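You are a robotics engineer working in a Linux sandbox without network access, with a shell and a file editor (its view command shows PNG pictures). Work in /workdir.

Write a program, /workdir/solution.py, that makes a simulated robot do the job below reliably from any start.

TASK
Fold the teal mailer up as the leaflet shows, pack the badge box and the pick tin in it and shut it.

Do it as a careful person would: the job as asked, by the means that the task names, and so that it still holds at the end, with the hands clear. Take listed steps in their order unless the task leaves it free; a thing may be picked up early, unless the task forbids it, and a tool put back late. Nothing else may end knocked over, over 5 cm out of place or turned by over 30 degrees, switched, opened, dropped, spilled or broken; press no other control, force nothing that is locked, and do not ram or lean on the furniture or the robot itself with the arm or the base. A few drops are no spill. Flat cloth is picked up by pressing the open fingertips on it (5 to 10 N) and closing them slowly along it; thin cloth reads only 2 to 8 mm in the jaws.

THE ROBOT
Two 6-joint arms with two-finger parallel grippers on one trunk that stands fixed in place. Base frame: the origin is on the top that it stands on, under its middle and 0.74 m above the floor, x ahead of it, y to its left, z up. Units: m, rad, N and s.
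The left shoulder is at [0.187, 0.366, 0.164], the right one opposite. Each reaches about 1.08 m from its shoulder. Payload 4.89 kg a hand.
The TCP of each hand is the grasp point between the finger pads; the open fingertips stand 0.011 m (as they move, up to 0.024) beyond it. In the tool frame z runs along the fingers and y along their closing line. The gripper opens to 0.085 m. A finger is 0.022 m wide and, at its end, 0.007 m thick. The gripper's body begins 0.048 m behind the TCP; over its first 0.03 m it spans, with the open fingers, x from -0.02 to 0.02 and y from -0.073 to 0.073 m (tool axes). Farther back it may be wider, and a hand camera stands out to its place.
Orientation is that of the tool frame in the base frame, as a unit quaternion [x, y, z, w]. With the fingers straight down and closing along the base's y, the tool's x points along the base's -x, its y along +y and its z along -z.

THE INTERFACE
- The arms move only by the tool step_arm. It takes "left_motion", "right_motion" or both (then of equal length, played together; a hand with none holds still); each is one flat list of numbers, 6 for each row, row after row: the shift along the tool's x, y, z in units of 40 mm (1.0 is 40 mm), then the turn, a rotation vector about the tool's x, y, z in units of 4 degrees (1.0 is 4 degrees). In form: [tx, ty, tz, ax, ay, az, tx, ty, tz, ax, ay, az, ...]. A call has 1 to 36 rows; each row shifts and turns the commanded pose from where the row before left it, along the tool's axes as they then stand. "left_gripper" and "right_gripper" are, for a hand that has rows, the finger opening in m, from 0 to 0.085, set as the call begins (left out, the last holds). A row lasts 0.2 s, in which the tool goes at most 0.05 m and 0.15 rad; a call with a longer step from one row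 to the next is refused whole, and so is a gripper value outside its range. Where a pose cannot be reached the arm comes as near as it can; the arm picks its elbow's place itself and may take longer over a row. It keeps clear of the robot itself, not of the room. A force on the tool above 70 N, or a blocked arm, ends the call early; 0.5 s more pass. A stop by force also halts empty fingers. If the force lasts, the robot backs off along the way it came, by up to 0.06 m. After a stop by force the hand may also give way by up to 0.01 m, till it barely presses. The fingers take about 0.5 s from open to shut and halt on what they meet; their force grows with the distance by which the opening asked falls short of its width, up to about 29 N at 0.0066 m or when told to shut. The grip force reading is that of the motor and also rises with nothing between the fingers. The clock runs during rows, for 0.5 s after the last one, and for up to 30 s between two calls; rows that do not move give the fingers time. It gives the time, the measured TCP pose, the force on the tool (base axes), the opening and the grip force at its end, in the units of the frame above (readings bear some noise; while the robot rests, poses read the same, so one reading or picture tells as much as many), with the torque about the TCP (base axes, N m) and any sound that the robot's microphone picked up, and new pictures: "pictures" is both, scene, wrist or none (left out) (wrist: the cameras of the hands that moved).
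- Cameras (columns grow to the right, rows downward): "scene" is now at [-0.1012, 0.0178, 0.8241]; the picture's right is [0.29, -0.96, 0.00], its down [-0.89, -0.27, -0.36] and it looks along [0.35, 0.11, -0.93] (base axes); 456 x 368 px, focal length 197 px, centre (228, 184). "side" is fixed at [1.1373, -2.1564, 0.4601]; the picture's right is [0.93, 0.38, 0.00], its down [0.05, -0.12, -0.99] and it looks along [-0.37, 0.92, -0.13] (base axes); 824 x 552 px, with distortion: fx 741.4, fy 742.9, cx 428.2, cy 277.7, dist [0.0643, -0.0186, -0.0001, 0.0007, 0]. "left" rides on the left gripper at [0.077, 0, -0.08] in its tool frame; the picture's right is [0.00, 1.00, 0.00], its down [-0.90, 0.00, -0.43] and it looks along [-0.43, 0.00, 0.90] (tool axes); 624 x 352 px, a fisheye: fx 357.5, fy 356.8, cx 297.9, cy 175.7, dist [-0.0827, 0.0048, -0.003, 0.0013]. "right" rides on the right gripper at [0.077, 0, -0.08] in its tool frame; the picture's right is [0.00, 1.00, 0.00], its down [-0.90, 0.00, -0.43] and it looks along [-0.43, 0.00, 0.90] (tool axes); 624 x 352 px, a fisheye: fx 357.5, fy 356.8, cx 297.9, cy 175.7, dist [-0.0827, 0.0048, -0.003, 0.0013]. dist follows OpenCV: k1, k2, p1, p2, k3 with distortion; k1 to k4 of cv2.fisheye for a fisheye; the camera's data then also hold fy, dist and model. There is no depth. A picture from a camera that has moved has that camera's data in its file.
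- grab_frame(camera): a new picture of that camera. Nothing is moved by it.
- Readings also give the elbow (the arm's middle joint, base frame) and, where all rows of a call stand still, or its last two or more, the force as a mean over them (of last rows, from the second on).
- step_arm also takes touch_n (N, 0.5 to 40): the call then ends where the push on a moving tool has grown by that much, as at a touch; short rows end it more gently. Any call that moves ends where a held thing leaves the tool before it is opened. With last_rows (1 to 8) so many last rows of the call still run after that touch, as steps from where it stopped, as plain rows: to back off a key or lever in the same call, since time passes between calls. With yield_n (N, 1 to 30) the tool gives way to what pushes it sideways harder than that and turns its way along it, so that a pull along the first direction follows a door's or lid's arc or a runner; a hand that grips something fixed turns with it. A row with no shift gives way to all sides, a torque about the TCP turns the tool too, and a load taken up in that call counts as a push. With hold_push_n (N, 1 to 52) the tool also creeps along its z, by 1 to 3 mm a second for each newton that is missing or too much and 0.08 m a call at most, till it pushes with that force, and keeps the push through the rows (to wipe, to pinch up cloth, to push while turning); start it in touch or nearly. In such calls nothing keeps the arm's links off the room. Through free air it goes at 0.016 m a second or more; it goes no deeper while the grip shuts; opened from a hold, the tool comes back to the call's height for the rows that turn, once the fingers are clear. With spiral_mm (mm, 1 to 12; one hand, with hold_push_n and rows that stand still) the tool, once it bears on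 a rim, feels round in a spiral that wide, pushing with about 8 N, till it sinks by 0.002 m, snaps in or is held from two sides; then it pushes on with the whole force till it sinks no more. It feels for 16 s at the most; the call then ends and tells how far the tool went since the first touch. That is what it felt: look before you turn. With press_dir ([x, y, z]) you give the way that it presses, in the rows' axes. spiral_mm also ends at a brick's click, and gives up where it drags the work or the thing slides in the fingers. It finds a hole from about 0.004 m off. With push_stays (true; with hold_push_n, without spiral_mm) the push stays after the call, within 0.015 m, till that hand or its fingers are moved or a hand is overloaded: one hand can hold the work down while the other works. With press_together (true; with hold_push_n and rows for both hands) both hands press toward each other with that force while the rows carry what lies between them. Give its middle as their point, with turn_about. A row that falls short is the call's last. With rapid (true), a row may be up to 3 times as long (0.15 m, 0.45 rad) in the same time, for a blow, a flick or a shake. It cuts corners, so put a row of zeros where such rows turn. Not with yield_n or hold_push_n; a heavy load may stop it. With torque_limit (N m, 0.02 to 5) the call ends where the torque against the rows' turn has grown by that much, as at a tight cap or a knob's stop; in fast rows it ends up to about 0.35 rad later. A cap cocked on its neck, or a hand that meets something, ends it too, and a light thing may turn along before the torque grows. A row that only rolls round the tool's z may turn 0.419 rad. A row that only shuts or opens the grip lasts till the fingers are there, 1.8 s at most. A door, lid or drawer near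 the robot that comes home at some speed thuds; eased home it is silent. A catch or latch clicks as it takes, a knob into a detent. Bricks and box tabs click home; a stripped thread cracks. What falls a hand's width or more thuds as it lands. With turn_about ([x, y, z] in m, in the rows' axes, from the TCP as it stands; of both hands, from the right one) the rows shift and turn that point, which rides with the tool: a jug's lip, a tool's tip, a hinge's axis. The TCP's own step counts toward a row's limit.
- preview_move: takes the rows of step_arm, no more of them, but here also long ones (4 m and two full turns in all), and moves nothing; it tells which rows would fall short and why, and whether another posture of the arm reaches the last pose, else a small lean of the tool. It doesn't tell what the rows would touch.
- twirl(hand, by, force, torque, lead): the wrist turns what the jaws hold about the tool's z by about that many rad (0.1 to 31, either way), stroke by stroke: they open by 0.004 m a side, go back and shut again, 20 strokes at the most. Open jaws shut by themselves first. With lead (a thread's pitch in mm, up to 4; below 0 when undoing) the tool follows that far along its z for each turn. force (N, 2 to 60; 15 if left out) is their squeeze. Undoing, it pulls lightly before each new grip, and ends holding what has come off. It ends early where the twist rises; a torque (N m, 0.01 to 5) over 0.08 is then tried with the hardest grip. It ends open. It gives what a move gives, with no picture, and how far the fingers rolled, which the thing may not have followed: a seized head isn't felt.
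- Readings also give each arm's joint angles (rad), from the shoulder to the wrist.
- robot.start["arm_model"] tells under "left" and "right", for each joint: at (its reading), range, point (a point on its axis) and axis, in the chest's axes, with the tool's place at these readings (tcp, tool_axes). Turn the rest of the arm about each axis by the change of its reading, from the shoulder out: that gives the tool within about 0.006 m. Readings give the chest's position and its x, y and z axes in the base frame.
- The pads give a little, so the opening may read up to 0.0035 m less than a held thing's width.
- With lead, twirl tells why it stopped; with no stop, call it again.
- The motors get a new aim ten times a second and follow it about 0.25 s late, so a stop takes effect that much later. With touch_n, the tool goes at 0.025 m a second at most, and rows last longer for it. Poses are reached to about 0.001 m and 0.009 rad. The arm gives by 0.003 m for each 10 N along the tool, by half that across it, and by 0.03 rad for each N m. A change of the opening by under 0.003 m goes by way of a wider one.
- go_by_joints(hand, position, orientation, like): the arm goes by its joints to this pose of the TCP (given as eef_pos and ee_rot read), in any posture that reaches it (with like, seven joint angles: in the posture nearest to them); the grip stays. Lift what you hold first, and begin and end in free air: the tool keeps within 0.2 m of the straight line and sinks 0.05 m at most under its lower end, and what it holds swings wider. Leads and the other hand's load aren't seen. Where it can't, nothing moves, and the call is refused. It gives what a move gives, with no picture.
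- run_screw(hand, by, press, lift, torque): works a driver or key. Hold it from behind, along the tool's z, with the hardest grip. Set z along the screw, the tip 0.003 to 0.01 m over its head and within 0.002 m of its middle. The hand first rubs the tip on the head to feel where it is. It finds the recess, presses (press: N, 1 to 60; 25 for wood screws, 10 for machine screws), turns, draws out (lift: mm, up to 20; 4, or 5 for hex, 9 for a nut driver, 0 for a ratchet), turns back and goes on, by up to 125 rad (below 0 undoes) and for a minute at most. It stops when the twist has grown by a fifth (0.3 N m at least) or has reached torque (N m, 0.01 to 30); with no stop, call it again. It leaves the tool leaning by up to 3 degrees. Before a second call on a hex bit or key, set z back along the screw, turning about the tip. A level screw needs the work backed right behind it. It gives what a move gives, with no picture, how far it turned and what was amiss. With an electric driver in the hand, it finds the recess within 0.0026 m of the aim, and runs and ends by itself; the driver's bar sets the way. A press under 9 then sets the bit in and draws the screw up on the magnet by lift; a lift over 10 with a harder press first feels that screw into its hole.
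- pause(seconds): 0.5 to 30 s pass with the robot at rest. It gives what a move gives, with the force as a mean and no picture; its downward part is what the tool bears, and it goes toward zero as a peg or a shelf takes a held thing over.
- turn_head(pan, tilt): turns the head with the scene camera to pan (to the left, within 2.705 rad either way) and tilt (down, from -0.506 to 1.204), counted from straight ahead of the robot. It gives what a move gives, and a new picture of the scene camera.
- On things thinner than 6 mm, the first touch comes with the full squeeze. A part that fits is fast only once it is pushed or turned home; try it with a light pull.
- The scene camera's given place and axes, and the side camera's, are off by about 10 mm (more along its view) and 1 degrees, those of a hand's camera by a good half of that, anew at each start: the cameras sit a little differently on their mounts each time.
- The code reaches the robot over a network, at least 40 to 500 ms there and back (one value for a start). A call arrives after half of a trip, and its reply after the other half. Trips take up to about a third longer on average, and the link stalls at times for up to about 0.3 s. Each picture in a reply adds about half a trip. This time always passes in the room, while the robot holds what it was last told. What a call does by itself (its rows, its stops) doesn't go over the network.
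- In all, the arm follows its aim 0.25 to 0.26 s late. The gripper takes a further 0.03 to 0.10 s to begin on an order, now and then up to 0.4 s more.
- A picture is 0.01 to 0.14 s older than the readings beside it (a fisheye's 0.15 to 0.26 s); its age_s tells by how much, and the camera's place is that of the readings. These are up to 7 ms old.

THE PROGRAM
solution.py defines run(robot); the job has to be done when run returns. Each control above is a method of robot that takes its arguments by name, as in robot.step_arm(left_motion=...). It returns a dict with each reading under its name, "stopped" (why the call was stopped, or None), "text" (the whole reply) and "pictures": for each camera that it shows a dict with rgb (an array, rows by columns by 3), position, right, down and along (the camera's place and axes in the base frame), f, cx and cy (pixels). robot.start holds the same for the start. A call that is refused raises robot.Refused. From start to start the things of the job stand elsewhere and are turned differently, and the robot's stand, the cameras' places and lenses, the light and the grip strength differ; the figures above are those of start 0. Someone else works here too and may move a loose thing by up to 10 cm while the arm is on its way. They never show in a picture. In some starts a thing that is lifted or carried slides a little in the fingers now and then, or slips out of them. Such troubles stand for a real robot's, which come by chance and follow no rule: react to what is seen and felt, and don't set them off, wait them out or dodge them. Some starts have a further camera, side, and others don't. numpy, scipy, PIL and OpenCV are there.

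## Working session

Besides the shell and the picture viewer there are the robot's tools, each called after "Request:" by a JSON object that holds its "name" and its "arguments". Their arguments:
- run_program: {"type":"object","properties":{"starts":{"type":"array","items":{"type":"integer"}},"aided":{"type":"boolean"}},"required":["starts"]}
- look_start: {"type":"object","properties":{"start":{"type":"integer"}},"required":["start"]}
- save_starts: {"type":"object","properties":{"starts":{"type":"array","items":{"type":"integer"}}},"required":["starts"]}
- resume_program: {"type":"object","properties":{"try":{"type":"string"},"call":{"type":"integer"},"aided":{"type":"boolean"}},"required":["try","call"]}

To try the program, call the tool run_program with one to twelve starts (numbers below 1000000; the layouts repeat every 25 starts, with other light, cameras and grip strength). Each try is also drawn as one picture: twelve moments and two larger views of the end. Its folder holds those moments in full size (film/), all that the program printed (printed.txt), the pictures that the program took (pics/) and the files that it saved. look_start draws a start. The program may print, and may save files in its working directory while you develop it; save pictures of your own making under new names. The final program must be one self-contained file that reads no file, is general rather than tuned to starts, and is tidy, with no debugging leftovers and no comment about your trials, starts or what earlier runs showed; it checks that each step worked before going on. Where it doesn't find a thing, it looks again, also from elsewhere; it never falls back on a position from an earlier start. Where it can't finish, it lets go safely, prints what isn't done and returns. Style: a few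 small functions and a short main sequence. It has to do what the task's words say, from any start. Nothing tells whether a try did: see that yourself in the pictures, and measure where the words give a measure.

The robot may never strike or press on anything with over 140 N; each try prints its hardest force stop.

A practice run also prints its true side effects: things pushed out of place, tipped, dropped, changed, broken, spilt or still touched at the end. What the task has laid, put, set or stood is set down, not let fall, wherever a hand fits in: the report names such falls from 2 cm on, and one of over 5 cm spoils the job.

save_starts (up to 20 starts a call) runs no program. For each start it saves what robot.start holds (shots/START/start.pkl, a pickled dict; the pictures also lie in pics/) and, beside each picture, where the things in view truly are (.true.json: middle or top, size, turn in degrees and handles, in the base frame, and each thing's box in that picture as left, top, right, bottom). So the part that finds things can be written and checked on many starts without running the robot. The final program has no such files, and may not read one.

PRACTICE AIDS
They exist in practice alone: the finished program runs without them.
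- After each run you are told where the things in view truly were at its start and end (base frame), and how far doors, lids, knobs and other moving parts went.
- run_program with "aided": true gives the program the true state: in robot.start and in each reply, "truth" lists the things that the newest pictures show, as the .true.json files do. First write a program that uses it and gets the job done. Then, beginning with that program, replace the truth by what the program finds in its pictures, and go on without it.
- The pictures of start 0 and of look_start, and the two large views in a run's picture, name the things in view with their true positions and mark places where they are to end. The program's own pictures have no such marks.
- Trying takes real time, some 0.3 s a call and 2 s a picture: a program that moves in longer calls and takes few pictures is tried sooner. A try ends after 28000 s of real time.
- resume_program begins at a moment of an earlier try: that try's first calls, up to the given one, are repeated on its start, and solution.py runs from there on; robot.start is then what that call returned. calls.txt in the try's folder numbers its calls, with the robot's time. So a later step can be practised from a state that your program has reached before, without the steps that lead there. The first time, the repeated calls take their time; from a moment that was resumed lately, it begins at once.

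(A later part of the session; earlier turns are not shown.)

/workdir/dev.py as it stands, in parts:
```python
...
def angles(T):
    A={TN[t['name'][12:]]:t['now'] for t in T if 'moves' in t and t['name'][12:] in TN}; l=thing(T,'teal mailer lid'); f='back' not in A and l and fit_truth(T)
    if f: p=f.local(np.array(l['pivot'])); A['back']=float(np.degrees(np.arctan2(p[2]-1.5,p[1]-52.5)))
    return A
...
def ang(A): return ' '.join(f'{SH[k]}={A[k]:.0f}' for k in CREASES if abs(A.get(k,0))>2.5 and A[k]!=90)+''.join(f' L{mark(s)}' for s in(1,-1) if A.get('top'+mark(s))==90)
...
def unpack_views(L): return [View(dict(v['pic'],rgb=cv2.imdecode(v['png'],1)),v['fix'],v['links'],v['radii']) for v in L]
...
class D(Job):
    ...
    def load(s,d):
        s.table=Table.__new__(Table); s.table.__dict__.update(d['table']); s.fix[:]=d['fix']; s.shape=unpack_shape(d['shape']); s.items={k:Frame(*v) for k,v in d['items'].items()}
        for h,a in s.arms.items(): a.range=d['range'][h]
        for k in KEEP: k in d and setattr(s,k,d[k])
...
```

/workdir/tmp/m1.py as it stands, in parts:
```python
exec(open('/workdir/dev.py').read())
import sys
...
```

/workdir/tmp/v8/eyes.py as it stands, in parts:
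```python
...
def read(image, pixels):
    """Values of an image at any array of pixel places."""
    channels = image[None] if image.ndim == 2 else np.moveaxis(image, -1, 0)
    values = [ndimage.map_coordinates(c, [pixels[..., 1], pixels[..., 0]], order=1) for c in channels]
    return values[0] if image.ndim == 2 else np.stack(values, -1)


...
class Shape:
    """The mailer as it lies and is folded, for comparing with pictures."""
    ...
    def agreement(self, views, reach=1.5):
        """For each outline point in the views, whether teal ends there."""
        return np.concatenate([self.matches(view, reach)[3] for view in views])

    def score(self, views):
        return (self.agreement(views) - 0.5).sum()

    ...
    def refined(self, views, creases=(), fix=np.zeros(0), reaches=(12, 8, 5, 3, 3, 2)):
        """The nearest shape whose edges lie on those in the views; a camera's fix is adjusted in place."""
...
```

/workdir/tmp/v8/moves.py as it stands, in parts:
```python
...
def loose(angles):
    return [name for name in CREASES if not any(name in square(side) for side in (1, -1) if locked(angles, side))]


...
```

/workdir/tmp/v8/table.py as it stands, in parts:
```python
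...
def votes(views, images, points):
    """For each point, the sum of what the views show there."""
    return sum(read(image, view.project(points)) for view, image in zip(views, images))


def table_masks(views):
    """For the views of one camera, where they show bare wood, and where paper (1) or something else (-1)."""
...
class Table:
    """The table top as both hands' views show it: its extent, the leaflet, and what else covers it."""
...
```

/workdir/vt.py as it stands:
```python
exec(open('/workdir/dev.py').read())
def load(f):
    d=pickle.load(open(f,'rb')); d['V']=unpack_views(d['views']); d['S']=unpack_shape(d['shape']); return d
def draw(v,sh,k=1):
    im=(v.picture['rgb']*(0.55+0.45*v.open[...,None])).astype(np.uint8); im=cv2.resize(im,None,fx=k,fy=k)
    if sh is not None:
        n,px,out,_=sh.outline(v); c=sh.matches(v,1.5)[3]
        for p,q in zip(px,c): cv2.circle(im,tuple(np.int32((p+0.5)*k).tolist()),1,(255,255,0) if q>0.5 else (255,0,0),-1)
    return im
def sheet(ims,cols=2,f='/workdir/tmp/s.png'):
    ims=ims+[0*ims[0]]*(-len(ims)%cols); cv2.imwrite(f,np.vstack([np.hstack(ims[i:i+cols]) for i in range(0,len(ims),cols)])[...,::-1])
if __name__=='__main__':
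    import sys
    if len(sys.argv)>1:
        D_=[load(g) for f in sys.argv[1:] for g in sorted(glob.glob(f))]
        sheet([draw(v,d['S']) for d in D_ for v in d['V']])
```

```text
truly, at the start (base frame, m): teal mailer middle [0.242, 0.042, 0.002], turned 91.0 degrees; badge box middle [0.165, -0.224, 0.009], turned -70.0 degrees; teal mailer inside top [0.238, 0.041, 0.003], turned 91.0 degrees; pick tin middle [0.298, 0.35, 0.008], turned -11.0 degrees; teal mailer left front ear middle [0.324, -0.06, 0.002], turned to -0.0 degrees (shut 90.0, open 0.0); teal mailer front wall middle [0.323, 0.043, 0.002], turned to 0.0 degrees (shut 90.0, open 0.0); teal mailer left inner wall middle [0.245, -0.137, 0.002], turned to 0.0 degrees (shut 90.0, open 0.0); teal mailer left wall top middle [0.244, -0.104, 0.002], turned to 0.0 degrees (shut 90.0, open 0.0); teal mailer left outer wall middle [0.244, -0.071, 0.002], turned to -0.0 degrees (shut 90.0, open 0.0); teal mailer right front ear middle [0.321, 0.146, 0.002], turned to -0.0 degrees (shut 90.0, open 0.0); teal mailer right inner wall middle [0.239, 0.22, 0.002], turned to 0.0 degrees (shut 90.0, open 0.0)
truly, at the end (base frame, m): teal mailer middle [0.314, 0.114, 0.002], turned 61.0 degrees; badge box middle [0.326, 0.116, 0.012], turned -116.0 degrees; teal mailer inside top [0.311, 0.116, 0.003], turned 61.0 degrees; pick tin middle [0.325, 0.117, 0.028], turned 64.0 degrees; teal mailer left wall top middle [0.275, 0.044, 0.061], turned to 83.6 degrees (shut 90.0, open 0.0); teal mailer right wall top middle [0.353, 0.184, 0.06], turned to 94.1 degrees (shut 90.0, open 0.0); teal mailer left front ear middle [0.303, 0.029, 0.032], turned to 89.4 degrees (shut 90.0, open 0.0); teal mailer right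 front ear middle [0.381, 0.169, 0.032], turned to 89.4 degrees (shut 90.0, open 0.0); teal mailer left lid wing middle [0.278, 0.053, 0.037], turned to 93.2 degrees (shut 90.0, open 0.0); teal mailer left outer wall middle [0.274, 0.041, 0.031], turned to 89.5 degrees (shut 90.0, open 0.0); teal mailer right lid wing middle [0.346, 0.176, 0.037], turned to 95.0 degrees (shut 90.0, open 0.0); teal mailer left inner wall middle [0.277, 0.047, 0.032], turned to 95.7 degrees (shut 90.0, open 0.0); teal mailer right outer wall middle [0.354, 0.187, 0.031], turned to 89.5 degrees (shut 90.0, open 0.0); teal mailer right inner wall middle [0.351, 0.181, 0.031], turned to 85.2 degrees (shut 90.0, open 0.0); teal mailer lid middle [0.313, 0.115, 0.058], turned to 92.2 degrees (shut 90.0, open 0.0); teal mailer front wall middle [0.362, 0.088, 0.031], turned to 84.9 degrees (shut 90.0, open 0.0)
truly, parts that move: teal mailer left front ear turns from 90 (shut) to 0 (open) degrees: -0 at the start, -27.1 to 161.7 on the way, 89.4 at the end; teal mailer front wall turns from 90 (shut) to 0 (open) degrees: 0 at the start, 0 to 148.1 on the way, 84.9 at the end; teal mailer left inner wall turns from 90 (shut) to 0 (open) degrees: 0 at the start, 0 to 110.4 on the way, 95.7 at the end; teal mailer left wall top turns from 90 (shut) to 0 (open) degrees: 0 at the start, -1.5 to 95.1 on the way, 83.6 at the end; teal mailer left outer wall turns from 90 (shut) to 0 (open) degrees: -0 at the start, -0.3 to 90.4 on the way, 89.5 at the end; teal mailer right front ear turns from 90 (shut) to 0 (open) degrees: -0 at the start, -27.1 to 164.8 on the way, 89.4 at the end; teal mailer right inner wall turns from 90 (shut) to 0 (open) degrees: 0 at the start, 0 to 110.6 on the way, 85.2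 at the end; teal mailer back wall turns from 90 (shut) to 0 (open) degrees: -0 at the start, -0.2 to 148.7 on the way, 90.4 at the end
survey 10 (0.239 0.051 91) err(9.8 2.4 0.4) leaflet (-0.190 0.117 85) badge(0.156 -0.223 108) pick (0.292 0.343 171) pan (-170 170) (-170 170) | cal 8 err(-0.6 -0.4 -0.2) (97 99 96 94 94 97 97 99)
55 slide r65 -> 97% () err(-0.3 -0.8 -0.4) (0.297 0.082 64)
76 tuck l25 -> 98% (60) err(-0.5 -0.4 0.0) tuck=44
115 B l38 -> 97% (0) err(0.2 -1.2 -0.4) B=86 tuck=14 eB+=-13 eB-=-14
148 F r38 -> 96% (90) err(0.5 0.2 -0.0) tuck15/11 F=85 eF+=-9 eF-=-8
184 eB+ l23 -> 78% (20) err(-0.2 -0.3 -0.2) tuck15/11 eB+=79
208 eF+ l16 -> 94% (10) err(-0.2 0.0 -0.2) eF+83/87 eF+=83
230 eF- r46 -> 92% (6) err(-0.5 -0.4 -0.1) eF+84/87 eF-=82
254 slide l84 -> 94% () err(0.1 -0.1 -0.1) eF+83/87 (0.323 0.116 59)
271 eB- r24 -> 90% (17) err(0.5 -0.2 -0.1) eF-83/90 eB-=68
294 eB- r13 -> 91% (23) err(0.6 -0.2 -0.0) eF-82/72 eB-=80
317 wall+ l16 -> 93% (94 2) err(0.1 0.7 0.3) eF-82/72 F=84 B=84 L+
376 wall- r24 -> 92% (94 0) err(-0.1 1.3 -0.0) tuck15/12 F=82 B=85 L-
426 pack badge l (0.166 -0.223 109) to box -> 84% () err(0.0 0.8 -0.0) packed 1 badge(-2 -7 12 -0 0) pick (177 137 8 -71 0)
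457 pack pick  r (0.300 0.350 169) to box -> 84% () err(0.2 1.0 0.1) packed 2 badge(-2 -8 12 -0 0) pick (-4 -6 28 -0 0)
491 w+ l70 -> 85% (34) err(-0.4 1.2 -0.2) w+=94
515 w- r40 -> 85% (31) err(-0.1 0.7 -0.2) w-=94
540 bend r23 -> 79% (61) err(0.3 0.9 -0.1) tuck=61
566 shut r5 -> 89% (42 0) err(0.1 1.5 -0.3) lid=91 tuck=88
The mailer is folded, packed and shut.
real 2058 sim 1223 calls 593

start 2323: the program ran to its end; ended at 1697 s after 819 calls; force stops 0; side effects: none; picture: runs/084_start2323/film.png
truly, at the start (base frame, m): teal mailer middle [0.24, 0.068, 0.002], turned 68.0 degrees; badge box middle [0.103, -0.245, 0.009], turned 69.0 degrees; teal mailer inside top [0.236, 0.069, 0.003], turned 68.0 degrees; pick tin middle [0.203, 0.373, 0.008], turned 104.0 degrees; teal mailer front wall middle [0.316, 0.038, 0.002], turned to 0.0 degrees (shut 90.0, open 0.0); teal mailer right front ear middle [0.353, 0.133, 0.002], turned to -0.0 degrees (shut 90.0, open 0.0); teal mailer left front ear middle [0.276, -0.058, 0.002], turned to -0.0 degrees (shut 90.0, open 0.0); teal mailer right outer wall middle [0.282, 0.173, 0.002], turned to -0.0 degrees (shut 90.0, open 0.0); teal mailer left outer wall middle [0.198, -0.037, 0.002], turned to -0.0 degrees (shut 90.0, open 0.0)
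truly, at the end (base frame, m): teal mailer middle [0.241, 0.168, 0.002], turned 32.0 degrees; badge box middle [0.248, 0.164, 0.012], turned 31.0 degrees; teal mailer inside top [0.239, 0.171, 0.003], turned 32.0 degrees; pick tin middle [0.246, 0.16, 0.028], turned 31.0 degrees; teal mailer right wall top middle [0.309, 0.21, 0.061], turned to 88.7 degrees (shut 90.0, open 0.0); teal mailer left wall top middle [0.172, 0.126, 0.06], turned to 92.9 degrees (shut 90.0, open 0.0); teal mailer right front ear middle [0.326, 0.182, 0.032], turned to 89.4 degrees (shut 90.0, open 0.0); teal mailer right outer wall middle [0.312, 0.211, 0.031], turned to 89.5 degrees (shut 90.0, open 0.0); teal mailer left front ear middle [0.189, 0.098, 0.032], turned to 89.4 degrees (shut 90.0, open 0.0); teal mailer right inner wall middle [0.306, 0.208, 0.032], turned to 90.6 degrees (shut 90.0, open 0.0); teal mailer right lid wing middle [0.296, 0.209, 0.037], turned to 98.6 degrees (shut 90.0, open 0.0); teal mailer right back ear middle [0.292, 0.237, 0.031], turned to 89.4 degrees (shut 90.0, open 0.0); teal mailer left outer wall middle [0.17, 0.124, 0.031], turned to 89.5 degrees (shut 90.0, open 0.0); teal mailer left inner wall middle [0.176, 0.128, 0.031], turned to 86.4 degrees (shut 90.0, open 0.0); teal mailer left lid wing middle [0.179, 0.138, 0.037], turned to 100.5 degrees (shut 90.0, open 0.0); teal mailer front wall middle [0.27, 0.121, 0.031], turned to 84.8 degrees (shut 90.0, open 0.0)
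truly, parts that move: teal mailer front wall turns from 90 (shut) to 0 (open) degrees: 0 at the start, -0.4 to 148.8 on the way, 84.8 at the end; teal mailer right front ear turns from 90 (shut) to 0 (open) degrees: -0 at the start, -28.2 to 163.8 on the way, 89.4 at the end; teal mailer left front ear turns from 90 (shut) to 0 (open) degrees: -0 at the start, -28.2 to 164.2 on the way, 89.4 at the end; teal mailer right outer wall turns from 90 (shut) to 0 (open) degrees: -0 at the start, -0.2 to 90.7 on the way, 89.5 at the end; teal mailer left outer wall turns from 90 (shut) to 0 (open) degrees: -0 at the start, -1.3 to 92 on the way, 89.5 at the end; teal mailer right wall top turns from 90 (shut) to 0 (open) degrees: 0 at the start, -0.1 to 94.4 on the way, 88.7 at the end; teal mailer right inner wall turns from 90 (shut) to 0 (open) degrees: 0 at the start, 0 to 110.6 on the way, 90.6 at the end; teal mailer right back ear turns from 90 (shut) to 0 (open) degrees: 0 at the start, -25.4 to 155.9 on the way, 89.4 at the end
survey 10 (0.238 0.074 67) err(5.0 4.0 -0.7) leaflet (-0.245 0.173 85) badge(0.107 -0.241 69) pick (0.203 0.390 104) pan (-170 170) (-170 170) | cal 8 err(0.0 0.7 -0.2) (98 98 96 93 99 97 98 97)
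54 slide l34 -> 98% () err(0.0 0.5 -0.3) (0.258 0.070 58)
74 tuck l21 -> 98% (57) err(-0.2 0.9 -0.5) tuck=44
111 B l23 -> 97% (0) err(0.0 0.5 0.1) B=85 tuck=14 eB+=-12 eB-=-12
143 F r41 -> 96% (92) err(0.8 1.5 0.0) F=85 eF+=-11 eF-=-9
183 eB+ l34 -> 86% (23) err(0.6 0.8 0.0) eB+=79
207 eF+ l16 -> 96% (9) err(0.8 1.0 0.1) eF+=84
230 eF- r41 -> 96% (6) err(0.9 1.5 -0.0) eF-=81
253 slide l99 -> 95% () err(1.5 1.1 -0.2) eF-80/83 (0.313 0.137 76)
269 slide l97 -> 94% () err(0.7 0.9 -0.1) eF-79/83 (0.315 0.118 95)
286 slide l94 -> 96% () err(0.8 1.2 -0.2) eF-79/83 (0.290 0.134 73)
303 eB- r18 -> 91% (22) err(0.8 1.1 0.1) eF-79/66 eB-=81
327 wall+ l16 -> 89% (29 15 0) err(0.6 1.8 0.1) tuck17/13 lid1/6 eF-79/66 t+88/71 eF+82/90 i+67/108 B85/82 F=85 B=85 eF+=82 eB+=82 o+=90 t+=88 i+=67
384 wall+ l16 -> 87% (95 2) err(0.8 1.8 0.2) tuck17/13 eF-78/66 lid1/6 B89/86 F=84 B=89 L+
421 wall- r26 [the right hand slid off the card] -> 90% (32 2 49) err(-0.2 1.9 0.1) tuck18/13 lid1/5 eF-75/70 F=83 B=87 eF-=75 eB-=74 t-=39 i-=-8
470 slide l53 -> 87% () err(-1.1 1.8 -0.0) tuck17/13 lid1/6 i--8/18 (0.286 0.207 57)
488 slide l47 -> 90% () err(-0.5 2.4 -0.0) tuck17/12 lid1/6 i--8/18 B88/85 (0.263 0.182 66)
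506 eB- r21 -> 93% (19) err(-0.9 2.1 0.2) tuck17/12 lid1/6 i--8/18 eB-=90
528 eF- r2 -> 95% (3) err(-0.1 1.8 0.1) tuck17/12 lid1/6 eF-94/90 i--8/18 -> 88% (9) err(-0.2 1.7 0.2) tuck17/12 lid1/6 eF-97/90 i--8/18 eF-=97
557 wall- r33 -> 87% (79 0) err(1.8 1.9 0.2) tuck16/12 lid1/6 F=85 B=87 L-
600 pack badge l (0.100 -0.245 70) to box -> 87% () err(0.9 1.6 0.3) tuck15/11 packed 1 badge(2 -9 12 -0 0) pick (147 126 8 38 0)
631 slide l42 -> 81% () err(0.5 1.6 0.0) tuck15/11 lid1/6 (0.240 0.187 31)
648 pack pick  r (0.204 0.374 104) to (0.030 0.210 18) -> 80% () err(0.2 1.9 -0.0) tuck15/11 lid1/6 packed 1 badge(2 -8 12 -0 0) pick (-170 128 8 76 0)
681 pack pick  r (0.026 0.209 107) to box -> 85% () err(0.3 1.3 0.0) packed 2 badge(2 -8 12 -0 0) pick (-1 -10 28 -0 0)
718 w+ l61 -> 84% (23) err(0.5 1.7 -0.6) w+=99
742 w- l21 -> 92% (33) err(1.0 -0.1 -0.1) w-=100
766 bend l41 -> 81% (75) err(0.3 -0.1 -0.5) tuck=59
792 shut l20 -> 82% (43 0) err(0.6 1.5 -0.4) lid=94 tuck=85
The mailer is folded, packed and shut.
real 2507 sim 1696 calls 819

start 2404: the program ran to its end; ended at 1271 s after 573 calls; force stops 0; side effects: none; picture: runs/084_start2404/film.png
truly, at the start (base frame, m): teal mailer middle [0.301, 0.001, 0.002], turned 112.0 degrees; badge box middle [0.221, -0.269, 0.009], turned -117.0 degrees; teal mailer inside top [0.297, 0.0, 0.003], turned 112.0 degrees; pick tin middle [0.378, 0.355, 0.008], turned -39.0 degrees; teal mailer left inner wall middle [0.369, -0.163, 0.002], turned to 0.0 degrees (shut 90.0, open 0.0); teal mailer left wall top middle [0.357, -0.133, 0.002], turned to 0.0 degrees (shut 90.0, open 0.0); teal mailer left front ear middle [0.415, -0.063, 0.002], turned to -0.0 degrees (shut 90.0, open 0.0); teal mailer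 left outer wall middle [0.344, -0.103, 0.002], turned to -0.0 degrees (shut 90.0, open 0.0); teal mailer right front ear middle [0.336, 0.127, 0.002], turned to -0.0 degrees (shut 90.0, open 0.0); teal mailer front wall middle [0.377, 0.033, 0.002], turned to 0.0 degrees (shut 90.0, open 0.0); teal mailer left back ear middle [0.266, -0.124, 0.002], turned to 0.0 degrees (shut 90.0, open 0.0); teal mailer right outer wall middle [0.258, 0.106, 0.002], turned to -0.0 degrees (shut 90.0, open 0.0); teal mailer right wall top middle [0.245, 0.136, 0.002], turned to 0.0 degrees (shut 90.0, open 0.0); teal mailer right inner wall middle [0.233, 0.166, 0.002], turned to 0.0 degrees (shut 90.0, open 0.0)
truly, at the end (base frame, m): teal mailer middle [0.359, 0.026, 0.002], turned 79.0 degrees; badge box middle [0.368, 0.026, 0.012], turned -102.0 degrees; teal mailer inside top [0.355, 0.026, 0.003], turned 79.0 degrees; pick tin middle [0.367, 0.025, 0.028], turned -103.0 degrees; teal mailer left wall top middle [0.343, -0.053, 0.061], turned to 86.0 degrees (shut 90.0, open 0.0); teal mailer right wall top middle [0.374, 0.104, 0.06], turned to 93.4 degrees (shut 90.0, open 0.0); teal mailer left front ear middle [0.374, -0.059, 0.032], turned to 89.4 degrees (shut 90.0, open 0.0); teal mailer right front ear middle [0.406, 0.098, 0.032], turned to 89.4 degrees (shut 90.0, open 0.0); teal mailer left lid wing middle [0.342, -0.042, 0.037], turned to 95.8 degrees (shut 90.0, open 0.0); teal mailer left outer wall middle [0.342, -0.056, 0.031], turned to 89.5 degrees (shut 90.0, open 0.0); teal mailer right lid wing middle [0.37, 0.095, 0.037], turned to 95.7 degrees (shut 90.0, open 0.0); teal mailer left inner wall middle [0.344, -0.049, 0.032], turned to 93.3 degrees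 (shut 90.0, open 0.0); teal mailer right outer wall middle [0.375, 0.107, 0.031], turned to 89.5 degrees (shut 90.0, open 0.0); teal mailer right inner wall middle [0.374, 0.1, 0.031], turned to 85.9 degrees (shut 90.0, open 0.0); teal mailer lid middle [0.357, 0.026, 0.058], turned to 92.8 degrees (shut 90.0, open 0.0); teal mailer front wall middle [0.413, 0.015, 0.031], turned to 84.7 degrees (shut 90.0, open 0.0)
truly, parts that move: teal mailer left inner wall turns from 90 (shut) to 0 (open) degrees: 0 at the start, -0.3 to 109.9 on the way, 93.3 at the end; teal mailer left wall top turns from 90 (shut) to 0 (open) degrees: 0 at the start, -0.2 to 91.7 on the way, 86 at the end; teal mailer left front ear turns from 90 (shut) to 0 (open) degrees: -0 at the start, -28.2 to 163.8 on the way, 89.4 at the end; teal mailer left outer wall turns from 90 (shut) to 0 (open) degrees: -0 at the start, -0.3 to 90.4 on the way, 89.5 at the end; teal mailer right front ear turns from 90 (shut) to 0 (open) degrees: -0 at the start, -28.2 to 166.3 on the way, 89.4 at the end; teal mailer front wall turns from 90 (shut) to 0 (open) degrees: 0 at the start, 0 to 148.8 on the way, 84.7 at the end; teal mailer left back ear turns from 90 (shut) to 0 (open) degrees: 0 at the start, -29 to 154.2 on the way, 89.4 at the end; teal mailer right outer wall turns from 90 (shut) to 0 (open) degrees: -0 at the start, -0.2 to 90.6 on the way, 89.5 at the end
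survey 10 (0.302 -0.002 113) err(-3.0 0.7 0.9) leaflet (-0.158 0.040 93) badge(0.227 -0.266 63) pick (0.386 0.345 141) pan (-170 170) (-170 170) | cal 8 err(0.5 0.0 -0.1) (98 99 97 98 99 97 97 97)
52 tuck r5 -> 98% (45) err(-0.3 0.2 -0.3) tuck=46
90 B r31 -> 96% (0) err(0.4 -0.2 -0.3) B=87 tuck=12 eB+=-13 eB-=-14
121 F r24 -> 95% (94) err(0.8 0.9 0.2) F=86 eF+=-10 eF-=-9
161 eB- r23 -> 85% (22) err(0.6 0.1 0.1) eB-79/82 eB-=79
184 eF+ l47 -> 95% (9) err(0.7 0.7 0.0) eF+=86
205 eF- r26 -> 95% (7) err(0.7 0.3 0.2) eF-84/87 eF-=84
228 slide l88 -> 97% () err(0.3 0.5 0.1) eF-83/87 (0.366 0.023 78)
247 eB+ l26 -> 95% (23) err(0.4 0.6 -0.1) eB+=81
270 wall+ l16 -> 93% (98 2) err(0.8 1.1 0.4) tuck14/11 lid1/6 eF-83/87 F=84 B=88 L+
330 wall- r30 -> 95% (102 0) err(0.6 1.1 0.1) tuck15/11 lid1/6 F=85 B=88 L-
381 pack badge l (0.220 -0.269 63) to box [the badge box has slipped out of the fingers] -> 93% () err(0.4 1.2 0.1) tuck15/11 lid1/6 packed 0 badge(-402 76 9 -9 0) pick (326 60 8 64 0)
408 pack badge l (0.204 -0.350 68) to box -> 87% () err(0.5 1.2 0.0) packed 1 badge(2 -10 12 -0 0) pick (326 59 8 64 0)
446 pack pick  l (0.379 0.352 142) to box -> 88% () err(0.4 1.1 0.1) packed 2 badge(1 -10 12 -1 0) pick (-0 -9 28 -2 0)
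476 w+ l74 -> 88% (34) err(0.9 1.4 0.0) w+=96
499 w- r77 -> 87% (36) err(0.3 0.6 -0.3) w-=95
522 bend r52 -> 84% (80) err(0.8 1.1 -0.2) tuck58/61 tuck=58
547 shut r31 -> 92% (43 0) err(0.4 0.9 0.1) lid=91 tuck=88
The mailer is folded, packed and shut.
real 1847 sim 1270 calls 573
```

```bash
cd /workdir && sed -n '/=== call 108/,$p' runs/084_start1507/log.txt | cut -c1-200 | head -40; echo ----; sed -n '/=== call 100/,/=== call 134/p' runs/084_start2016/log.txt | cut -c1-200; echo; sed -n '/=== call 116/,/=== call 146/p' runs/082_start205/log.txt | cut -c1-200 | head -30; grep "===" runs/082_start205/log.txt
```

```text
=== call 108
l5
  plan 3 ('(137 -20 10)', '(0.9 0.1 -0.4)', '(0.39 -0.39)')
  118 - r (138 -19 13) g0 F(-1 -0 0)  
  119 - r (135 -21 -3) g0 F(6 3 27) B=-13 F=6 lid=-8 o+=-5 tuck=43 M(5 -6 1 28)
    text: left hand out of reach, approached as far as the arm can: row 5 (row 5: the arm would meet the robot's body; short by 0.006 m and 0.0 rad)
    text: left hand out of reach, approached as far as the arm can: row 1 (row 1: the arm would meet the robot's body; short by 0.008 m and 0.017 rad)
    text: left hand out of reach, approached as far as the arm can: row 1 (row 1: the arm would meet the robot's body; short by 0.009 m and 0.017 rad)
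  122 0 l (0 230 17) g58 F(2 -1 8) B=-40 F=15 lid=-10 o+=-14 t+=2 tuck=23 M(6 -5 -2 30)
  123 1 l (0 221 12) g40 F(1 4 9) F=20 o+=-18 t+=4 tuck=21 M(6 -8 -2 30)
  124 2 l (-0 213 12) g21 F(0 4 7)  M(6 -8 -2 29)
  125 3 l (1 212 13) g0 F(2 0 8)  M(6 -8 -1 29)
    stopped: stopped in row 6 (left hand): the held thing left the tool; the commanded pose is now the measured one
  127 4 l (-0 128 145) g0 F(1 0 0) B=-24 F=8 lid=0 o+=-0 t+=1 tuck=37 M(39 -78 35 90)
  128 5 l (-0 129 220) g40 F(0 -0 0)  M(39 -78 35 90)
  129 6 l (-1 20 44) g0 F(-12 4 14) B=-8 eB+=4 lid=-84 tuck=70 w-=-41 M(65 -66 45 99)
  131 7 l (-1 21 44) g0 F(-11 4 12) w-=-43 M(66 -67 45 99)
  133 8 l (-0 138 229) g0 F(-1 0 0) B=-5 lid=-51 tuck=46 w-=-24 M(61 -63 37 92)
    heard: thud
NOFIT 0% (0) err(-21.8 287.6 -59.3)
  fit 5.6s true 
NOFIT 0% (0) err(-21.8 287.6 -59.3)
  fit 6.3s true 
NOFIT 0% (0) err(-21.8 287.6 -59.3)
  fit 5.4s true 
  now (0.276 0.042 55) B=87 tuck=12 eB+=-11 eB-=-11 t=407 cpu=19
[the mailer could not be measured]
----
=== call 100
l3
  plan 5 ('(137 -20 10)', '(0.9 0.1 -0.4)', '(0.39 -0.39)')
  111 - r (138 -20 14) g0 F(-0 -1 0)  
  112 - r (137 -19 6) g0 F(4 4 39)  
  114 0 l (-0 232 11) g56 F(-1 1 0)  
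  115 1 l (0 222 8) g39 F(-0 2 0) tuck=60 
  116 2 l (1 214 7) g20 F(-0 3 1) tuck=78 
  117 3 l (0 213 7) g3 F(2 -2 0) tuck=90 
  118 4 l (-0 129 149) g3 F(1 2 2) B=58 lid=5 tuck=27 
  119 5 l (-0 129 223) g40 F(-0 0 -0) B=43 lid=1 tuck=11 
  120 6 l (-0 22 43) g0 F(0 2 1) B=133 
  122 7 l (1 13 31) g0 F(0 3 10) B=148 eB+=-28 eB-=-28 
  125 8 l (1 138 232) g0 F(-0 0 -0) B=86 eB+=-11 
-> 98% (0) err(0.4 -0.6 0.1)
  fit 1.3s true B=86 tuck=11
  now (0.318 0.024 71) B=86 tuck=13 eB+=-13 eB-=-13 t=346 cpu=3
=== call 134

=== call 54
=== call 72
=== call 102
=== call 131
=== call 146
```

View /workdir/runs/084_start1507/film.png

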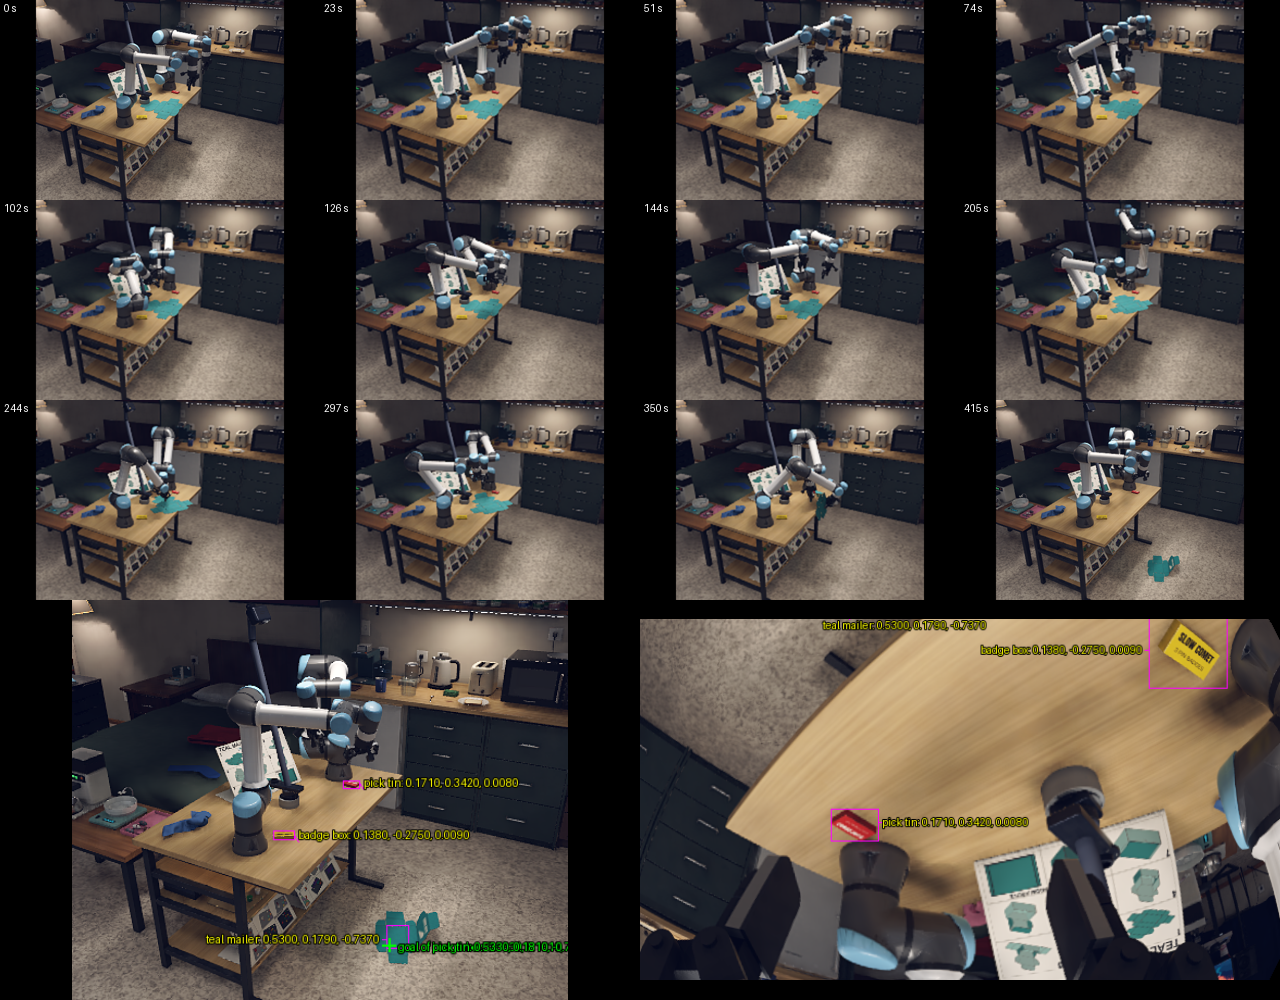

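```bash
cd /workdir && export OMP_NUM_THREADS=1 OPENBLAS_NUM_THREADS=1 && cat > tmp/t1.py <<'EOF'
exec(open('/workdir/dev.py').read())
import sys
ims=[]
for f in sorted(sum((glob.glob(a) for a in sys.argv[1:]),[])):
    d=pickle.load(open(f,'rb')); V=unpack_views(d['views']); L=[v for v,r in zip(V,d['views']) if r['hand']=='left']; R=[v for v,r in zip(V,d['views']) if r['hand']=='right']
    views=L+R; bare,paper=(a+b for a,b in zip(table_masks(L),table_masks(R))); t=Table(L,R)
    w=votes(views,bare,GRID); seen=votes(views,[v.open for v in views],GRID); card=votes(views,[v.open*(v.teal>0.2) for v in views],GRID)
    im=np.zeros((*w.shape,3),np.uint8); im[...,0]=np.clip(255*w/np.maximum(seen,0.5),0,255); im[...,1]=np.clip(255*card/np.maximum(seen,0.5),0,255); im[...,2]=np.clip(seen*30,0,255)
    im=cv2.resize(im,None,fx=2,fy=2,interpolation=cv2.INTER_NEAREST); c,_=cv2.findContours(np.uint8(t.inset>0),0,1); cv2.drawContours(im,[x*2 for x in c],-1,(255,255,255),1)
    im=np.ascontiguousarray(im[::-1,::-1]); cv2.putText(im,f.split('/')[1],(3,12),0,0.45,(255,255,255)); ims.append(im)
    print(f.split('/')[1],'edge x at y=-.3..0.3',[round(float(GRID[:,j,0][t.inset[:,j]>0].max(initial=0)),2) for j in (70,85,100,115,130)])
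ims+=[0*ims[0]]*(-len(ims)%4); cv2.imwrite('tmp/s.png',np.vstack([np.hstack(ims[i:i+4]) for i in range(0,len(ims),4)])[...,::-1])
EOF
python tmp/t1.py 'runs/084_*/v*survey.pkl'
```

```text
084_start1400 edge x at y=-.3..0.3 [0.37, 0.37, 0.37, 0.37, 0.37]
084_start1401 edge x at y=-.3..0.3 [0.37, 0.37, 0.37, 0.37, 0.37]
084_start1507 edge x at y=-.3..0.3 [0.38, 0.38, 0.38, 0.38, 0.38]
084_start1608 edge x at y=-.3..0.3 [0.41, 0.41, 0.41, 0.41, 0.41]
084_start1712 edge x at y=-.3..0.3 [0.37, 0.37, 0.37, 0.37, 0.37]
084_start1814 edge x at y=-.3..0.3 [0.41, 0.42, 0.42, 0.42, 0.42]
084_start1915 edge x at y=-.3..0.3 [0.37, 0.37, 0.37, 0.37, 0.37]
084_start2016 edge x at y=-.3..0.3 [0.42, 0.42, 0.42, 0.42, 0.42]
084_start2121 edge x at y=-.3..0.3 [0.42, 0.42, 0.42, 0.41, 0.41]
084_start2222 edge x at y=-.3..0.3 [0.42, 0.42, 0.42, 0.42, 0.42]
084_start2323 edge x at y=-.3..0.3 [0.37, 0.37, 0.37, 0.37, 0.37]
084_start2404 edge x at y=-.3..0.3 [0.47, 0.47, 0.47, 0.47, 0.47]
```

View /workdir/tmp/s.png

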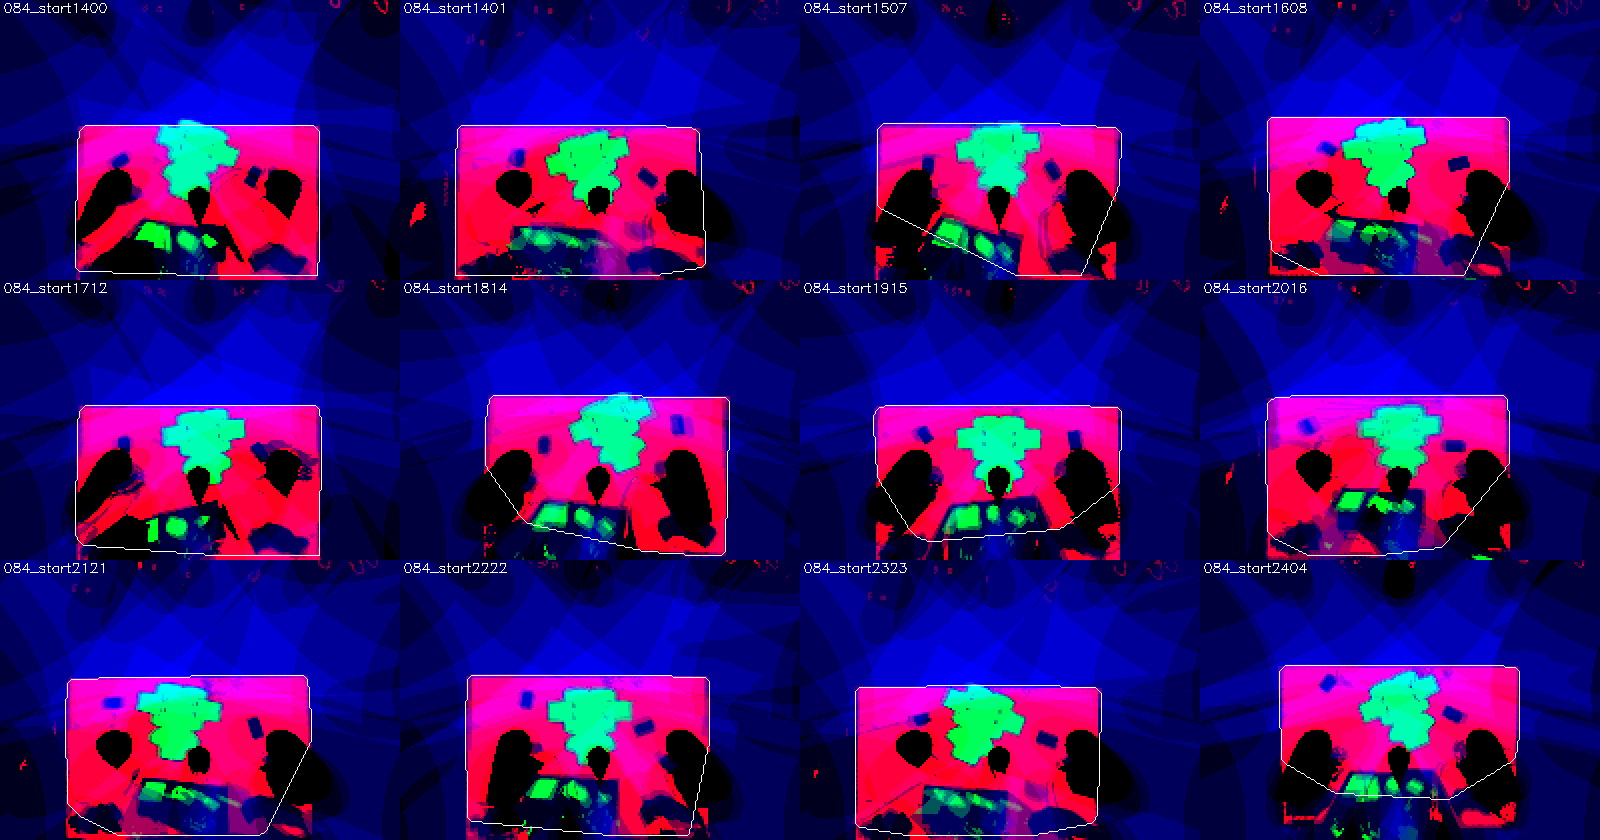

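```bash
cd /workdir && sed -n '/=== call 594/,/=== call 620/p' runs/084_start1400/log.txt | cut -c1-220 | head -20; echo ----; sed -n '/=== call 556/,/=== call 602/p' runs/084_start2016/log.txt | cut -c1-200; echo; echo good shut; sed -n '/=== call 534/,$p' runs/084_start1608/log.txt | cut -c1-200; grep -c "text:" runs/084_*/log.txt; grep -h "text:" runs/084_*/log.txt | sed 's/row [0-9]*//g; s/short by.*//' | sort | uniq -c; head -8 runs/084_start1400/printed.txt | cut -c1-250
```

```text
=== call 594
pick  r (0.192 0.377 125) to (0.100 0.230 17)
  600 - r (-0 1 105) g85 F(1 -0 0)  M(2 0 -0 0)
    text: right hand out of reach, approached as far as the arm can: row 2 (row 2: the arm would meet the robot's body; short by 0.013 m and 0.0 rad)
  601 - r (-0 1 73) g85 F(-1 0 -1)  M(2 0 -0 0)
[the right hand stopped: fell short]
-> 83% () err(-1.6 -0.4 -0.3) w+0/19
  fit 0.5s true B=85 lid=4 tuck=8 eF+=89 w+=19 o+=90 t+=95 i+=85 eF-=89 o-=90 t-=80 i-=99
packed 1 badge(5 -10 12 -0 0) pick (111 178 8 70 0)
  now (0.271 0.190 54) F=85 B=87 tuck=11 L+ L- t=1271 cpu=8
=== call 620
----
=== call 556
r31
  plan 0 ('(86 -5 64)', '(1.0 0.0 -0.2)', '(0.21 -0.00)')
  566 - l (85 -6 68) g0 F(-1 -1 0)  
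  567 - l (86 -5 60) g0 F(0 1 40)  
  568 0 r (0 47 155) g50 F(-1 0 3) lid=7 tuck=101 
  569 1 r (1 -25 79) g34 F(1 -4 4) B=91 lid=64 tuck=119 
    stopped: stopped in row 5 (right hand): the held thing left the tool; the commanded pose is now the measured one
  571 2 r (0 -28 89) g34 F(2 -4 4) tuck=100 
  572 3 r (1 -45 77) g64 F(-1 1 2) lid=74 tuck=68 
  574 4 r (1 -45 66) g65 F(-0 0 6) lid=84 tuck=42 
  575 5 r (-0 -42 136) g64 F(-0 1 0) lid=51 tuck=50 
-> 66% (28 0) err(0.3 0.9 0.1) tuck91/50 lid70/51
  fit 8.2s true B=91 lid=51 tuck=50 eF+=89 w+=96 o+=90 t+=93 i+=86 eF-=89 w-=94 o-=90 t-=93 i-=86
  now (0.346 0.094 93) F=85 B=93 lid=70 tuck=91 w+=96 w-=94 L+ L- t=1244 cpu=9
=== call 583
l70
  plan 0 None
  592 0 l (-1 -25 105) g0 F(0 -0 -0) lid=60 
  594 1 l (-0 -26 66) g0 F(-1 -1 3) F=85 lid=85 tuck=33 
  595 2 l (0 -24 120) g0 F(0 0 0) lid=52 tuck=36 
-> 69% (29 10) err(0.1 0.5 0.2) tuck83/36 lid68/52
  fit 8.6s true F=85 B=91 lid=52 tuck=36 eF+=89 w+=96 o+=90 t+=93 i+=86 eF-=89 w-=94 o-=90 t-=93
  now (0.346 0.094 93) F=85 B=93 lid=68 tuck=83 w+=96 w-=94 L+ L- t=1296 cpu=9
=== call 602

good shut
=== call 534
r30
  plan 0 ('(86 -5 64)', '(1.0 0.0 -0.2)', '(0.21 -0.00)')
  545 - l (86 -5 67) g0 F(-1 1 0)  
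  546 - l (87 -5 60) g0 F(0 2 41)  
  547 0 r (-3 42 153) g51 F(-1 0 3) lid=8 tuck=103 
  548 1 r (-2 -28 79) g35 F(3 -3 3) lid=70 tuck=108 
    stopped: stopped in row 5 (right hand): the held thing left the tool; the commanded pose is now the measured one
  550 2 r (-0 -30 88) g34 F(-2 -0 3) tuck=98 
  551 3 r (-1 -48 77) g65 F(-1 2 2) B=90 lid=77 
  553 4 r (-0 -49 58) g64 F(-2 -0 4) lid=91 tuck=88 
  554 5 r (2 -44 137) g64 F(-0 -0 0)  
-> 94% (42 0) err(-1.0 0.9 -0.0)
  fit 2.4s true F=86 B=91 lid=91 eF+=89 w+=97 o+=90 t+=94 i+=85 eF-=89 w-=96 o-=90 t-=93 i-=86
  now (0.313 0.111 77) F=85 B=92 lid=91 tuck=88 w+=98 w-=97 L+ L- t=1210 cpu=3
runs/084_start1400/log.txt:10
runs/084_start1401/log.txt:0
runs/084_start1507/log.txt:3
runs/084_start1608/log.txt:0
runs/084_start1712/log.txt:0
runs/084_start1814/log.txt:0
runs/084_start1915/log.txt:0
runs/084_start2016/log.txt:0
runs/084_start2121/log.txt:0
runs/084_start2222/log.txt:0
runs/084_start2323/log.txt:0
runs/084_start2404/log.txt:0
      6     text: left hand out of reach, approached as far as the arm can:  (: the arm would meet the robot's body; 
      7     text: right hand out of reach, approached as far as the arm can:  (: the arm would meet the robot's body; 
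survey 10 (0.264 0.007 71) err(1.8 -1.0 -0.8) leaflet (-0.230 0.090 86) badge(0.117 -0.269 150) pick (0.186 0.390 126) pan (-170 170) (-170 170) | cal 8 err(-0.7 -0.4 -0.0) (98 98 98 97 96 98 98 99)
53 slide l44 -> 98% () err(-2.0 -0.2 -0.0) (0.268 0.064 61)
71 tuck l32 -> 98% (63) err(-1.7 0.0 0.2) tuck=46
106 B l4 -> 95% (0) err(-1.9 -0.3 0.0) tuck14/9 lid1/7 B=89 tuck=14 eB+=-13 eB-=-13
138 F r37 -> 97% (94) err(-1.8 0.1 -0.1) tuck14/9 lid1/7 B89/86 F=85 eF+=-10 eF-=-9
179 eB+ l23 -> 83% (23) err(-1.7 -0.4 0.1) tuck14/9 w+0/55 lid1/4 eB+=77
203 eF+ l19 -> 88% (9) err(-1.7 0.4 0.1) tuck13/9 w+0/55 lid1/4 eF+=81
225 eF- r46 -> 87% (8) err(-1.3 -0.0 0.0) w+0/55 lid1/4 eF-=82
```

```bash
cd /workdir && export OMP_NUM_THREADS=1 OPENBLAS_NUM_THREADS=1 && ls runs/084_start2016/*look.pkl | tail -8 && cat > tmp/m2.py <<'EOF'
exec(open('/workdir/vt.py').read().split("if __name__")[0])
import sys
ims=[]
for f in sys.argv[1:]:
    d=load(f); V=d['V']; S=d['S']; T=Shape(S.frame,S.angles|{k:v for k,v in angles(d['truth']).items() if k in loose(S.angles)})
    print(ang(S.angles),S.score(V),S.agreement(V).mean(),len(S.agreement(V)),'|',ang(T.angles),T.score(V),T.agreement(V).mean(),len(T.agreement(V)))
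    T=T.refined(V,['back','lid','tuck']); print('  refined truth',ang(T.angles),T.score(V),T.agreement(V).mean())
    ims+=[draw(v,S) for v in V]+[draw(v,T) for v in V]
sheet(ims)
EOF
python tmp/m2.py runs/084_start2016/v0583*look.pkl
```

```text
runs/084_start2016/v0556_38look.pkl
runs/084_start2016/v0583_40look.pkl
runs/084_start2016/v0602_42look.pkl
runs/084_start2016/v0621_44look.pkl
runs/084_start2016/v0639_46look.pkl
runs/084_start2016/v0656_48look.pkl
runs/084_start2016/v0674_50look.pkl
runs/084_start2016/v0692_52look.pkl
F=85 B=93 lid=70 tuck=91 w+=96 w-=94 L+ L- 32.73329 0.655134 211 | F=85 B=91 lid=51 tuck=50 w+=96 w-=94 L+ L- 43.81151 0.66048163 273
  refined truth F=85 B=93 lid=49 tuck=53 w+=96 w-=94 L+ L- 45.797943 0.6689961
```

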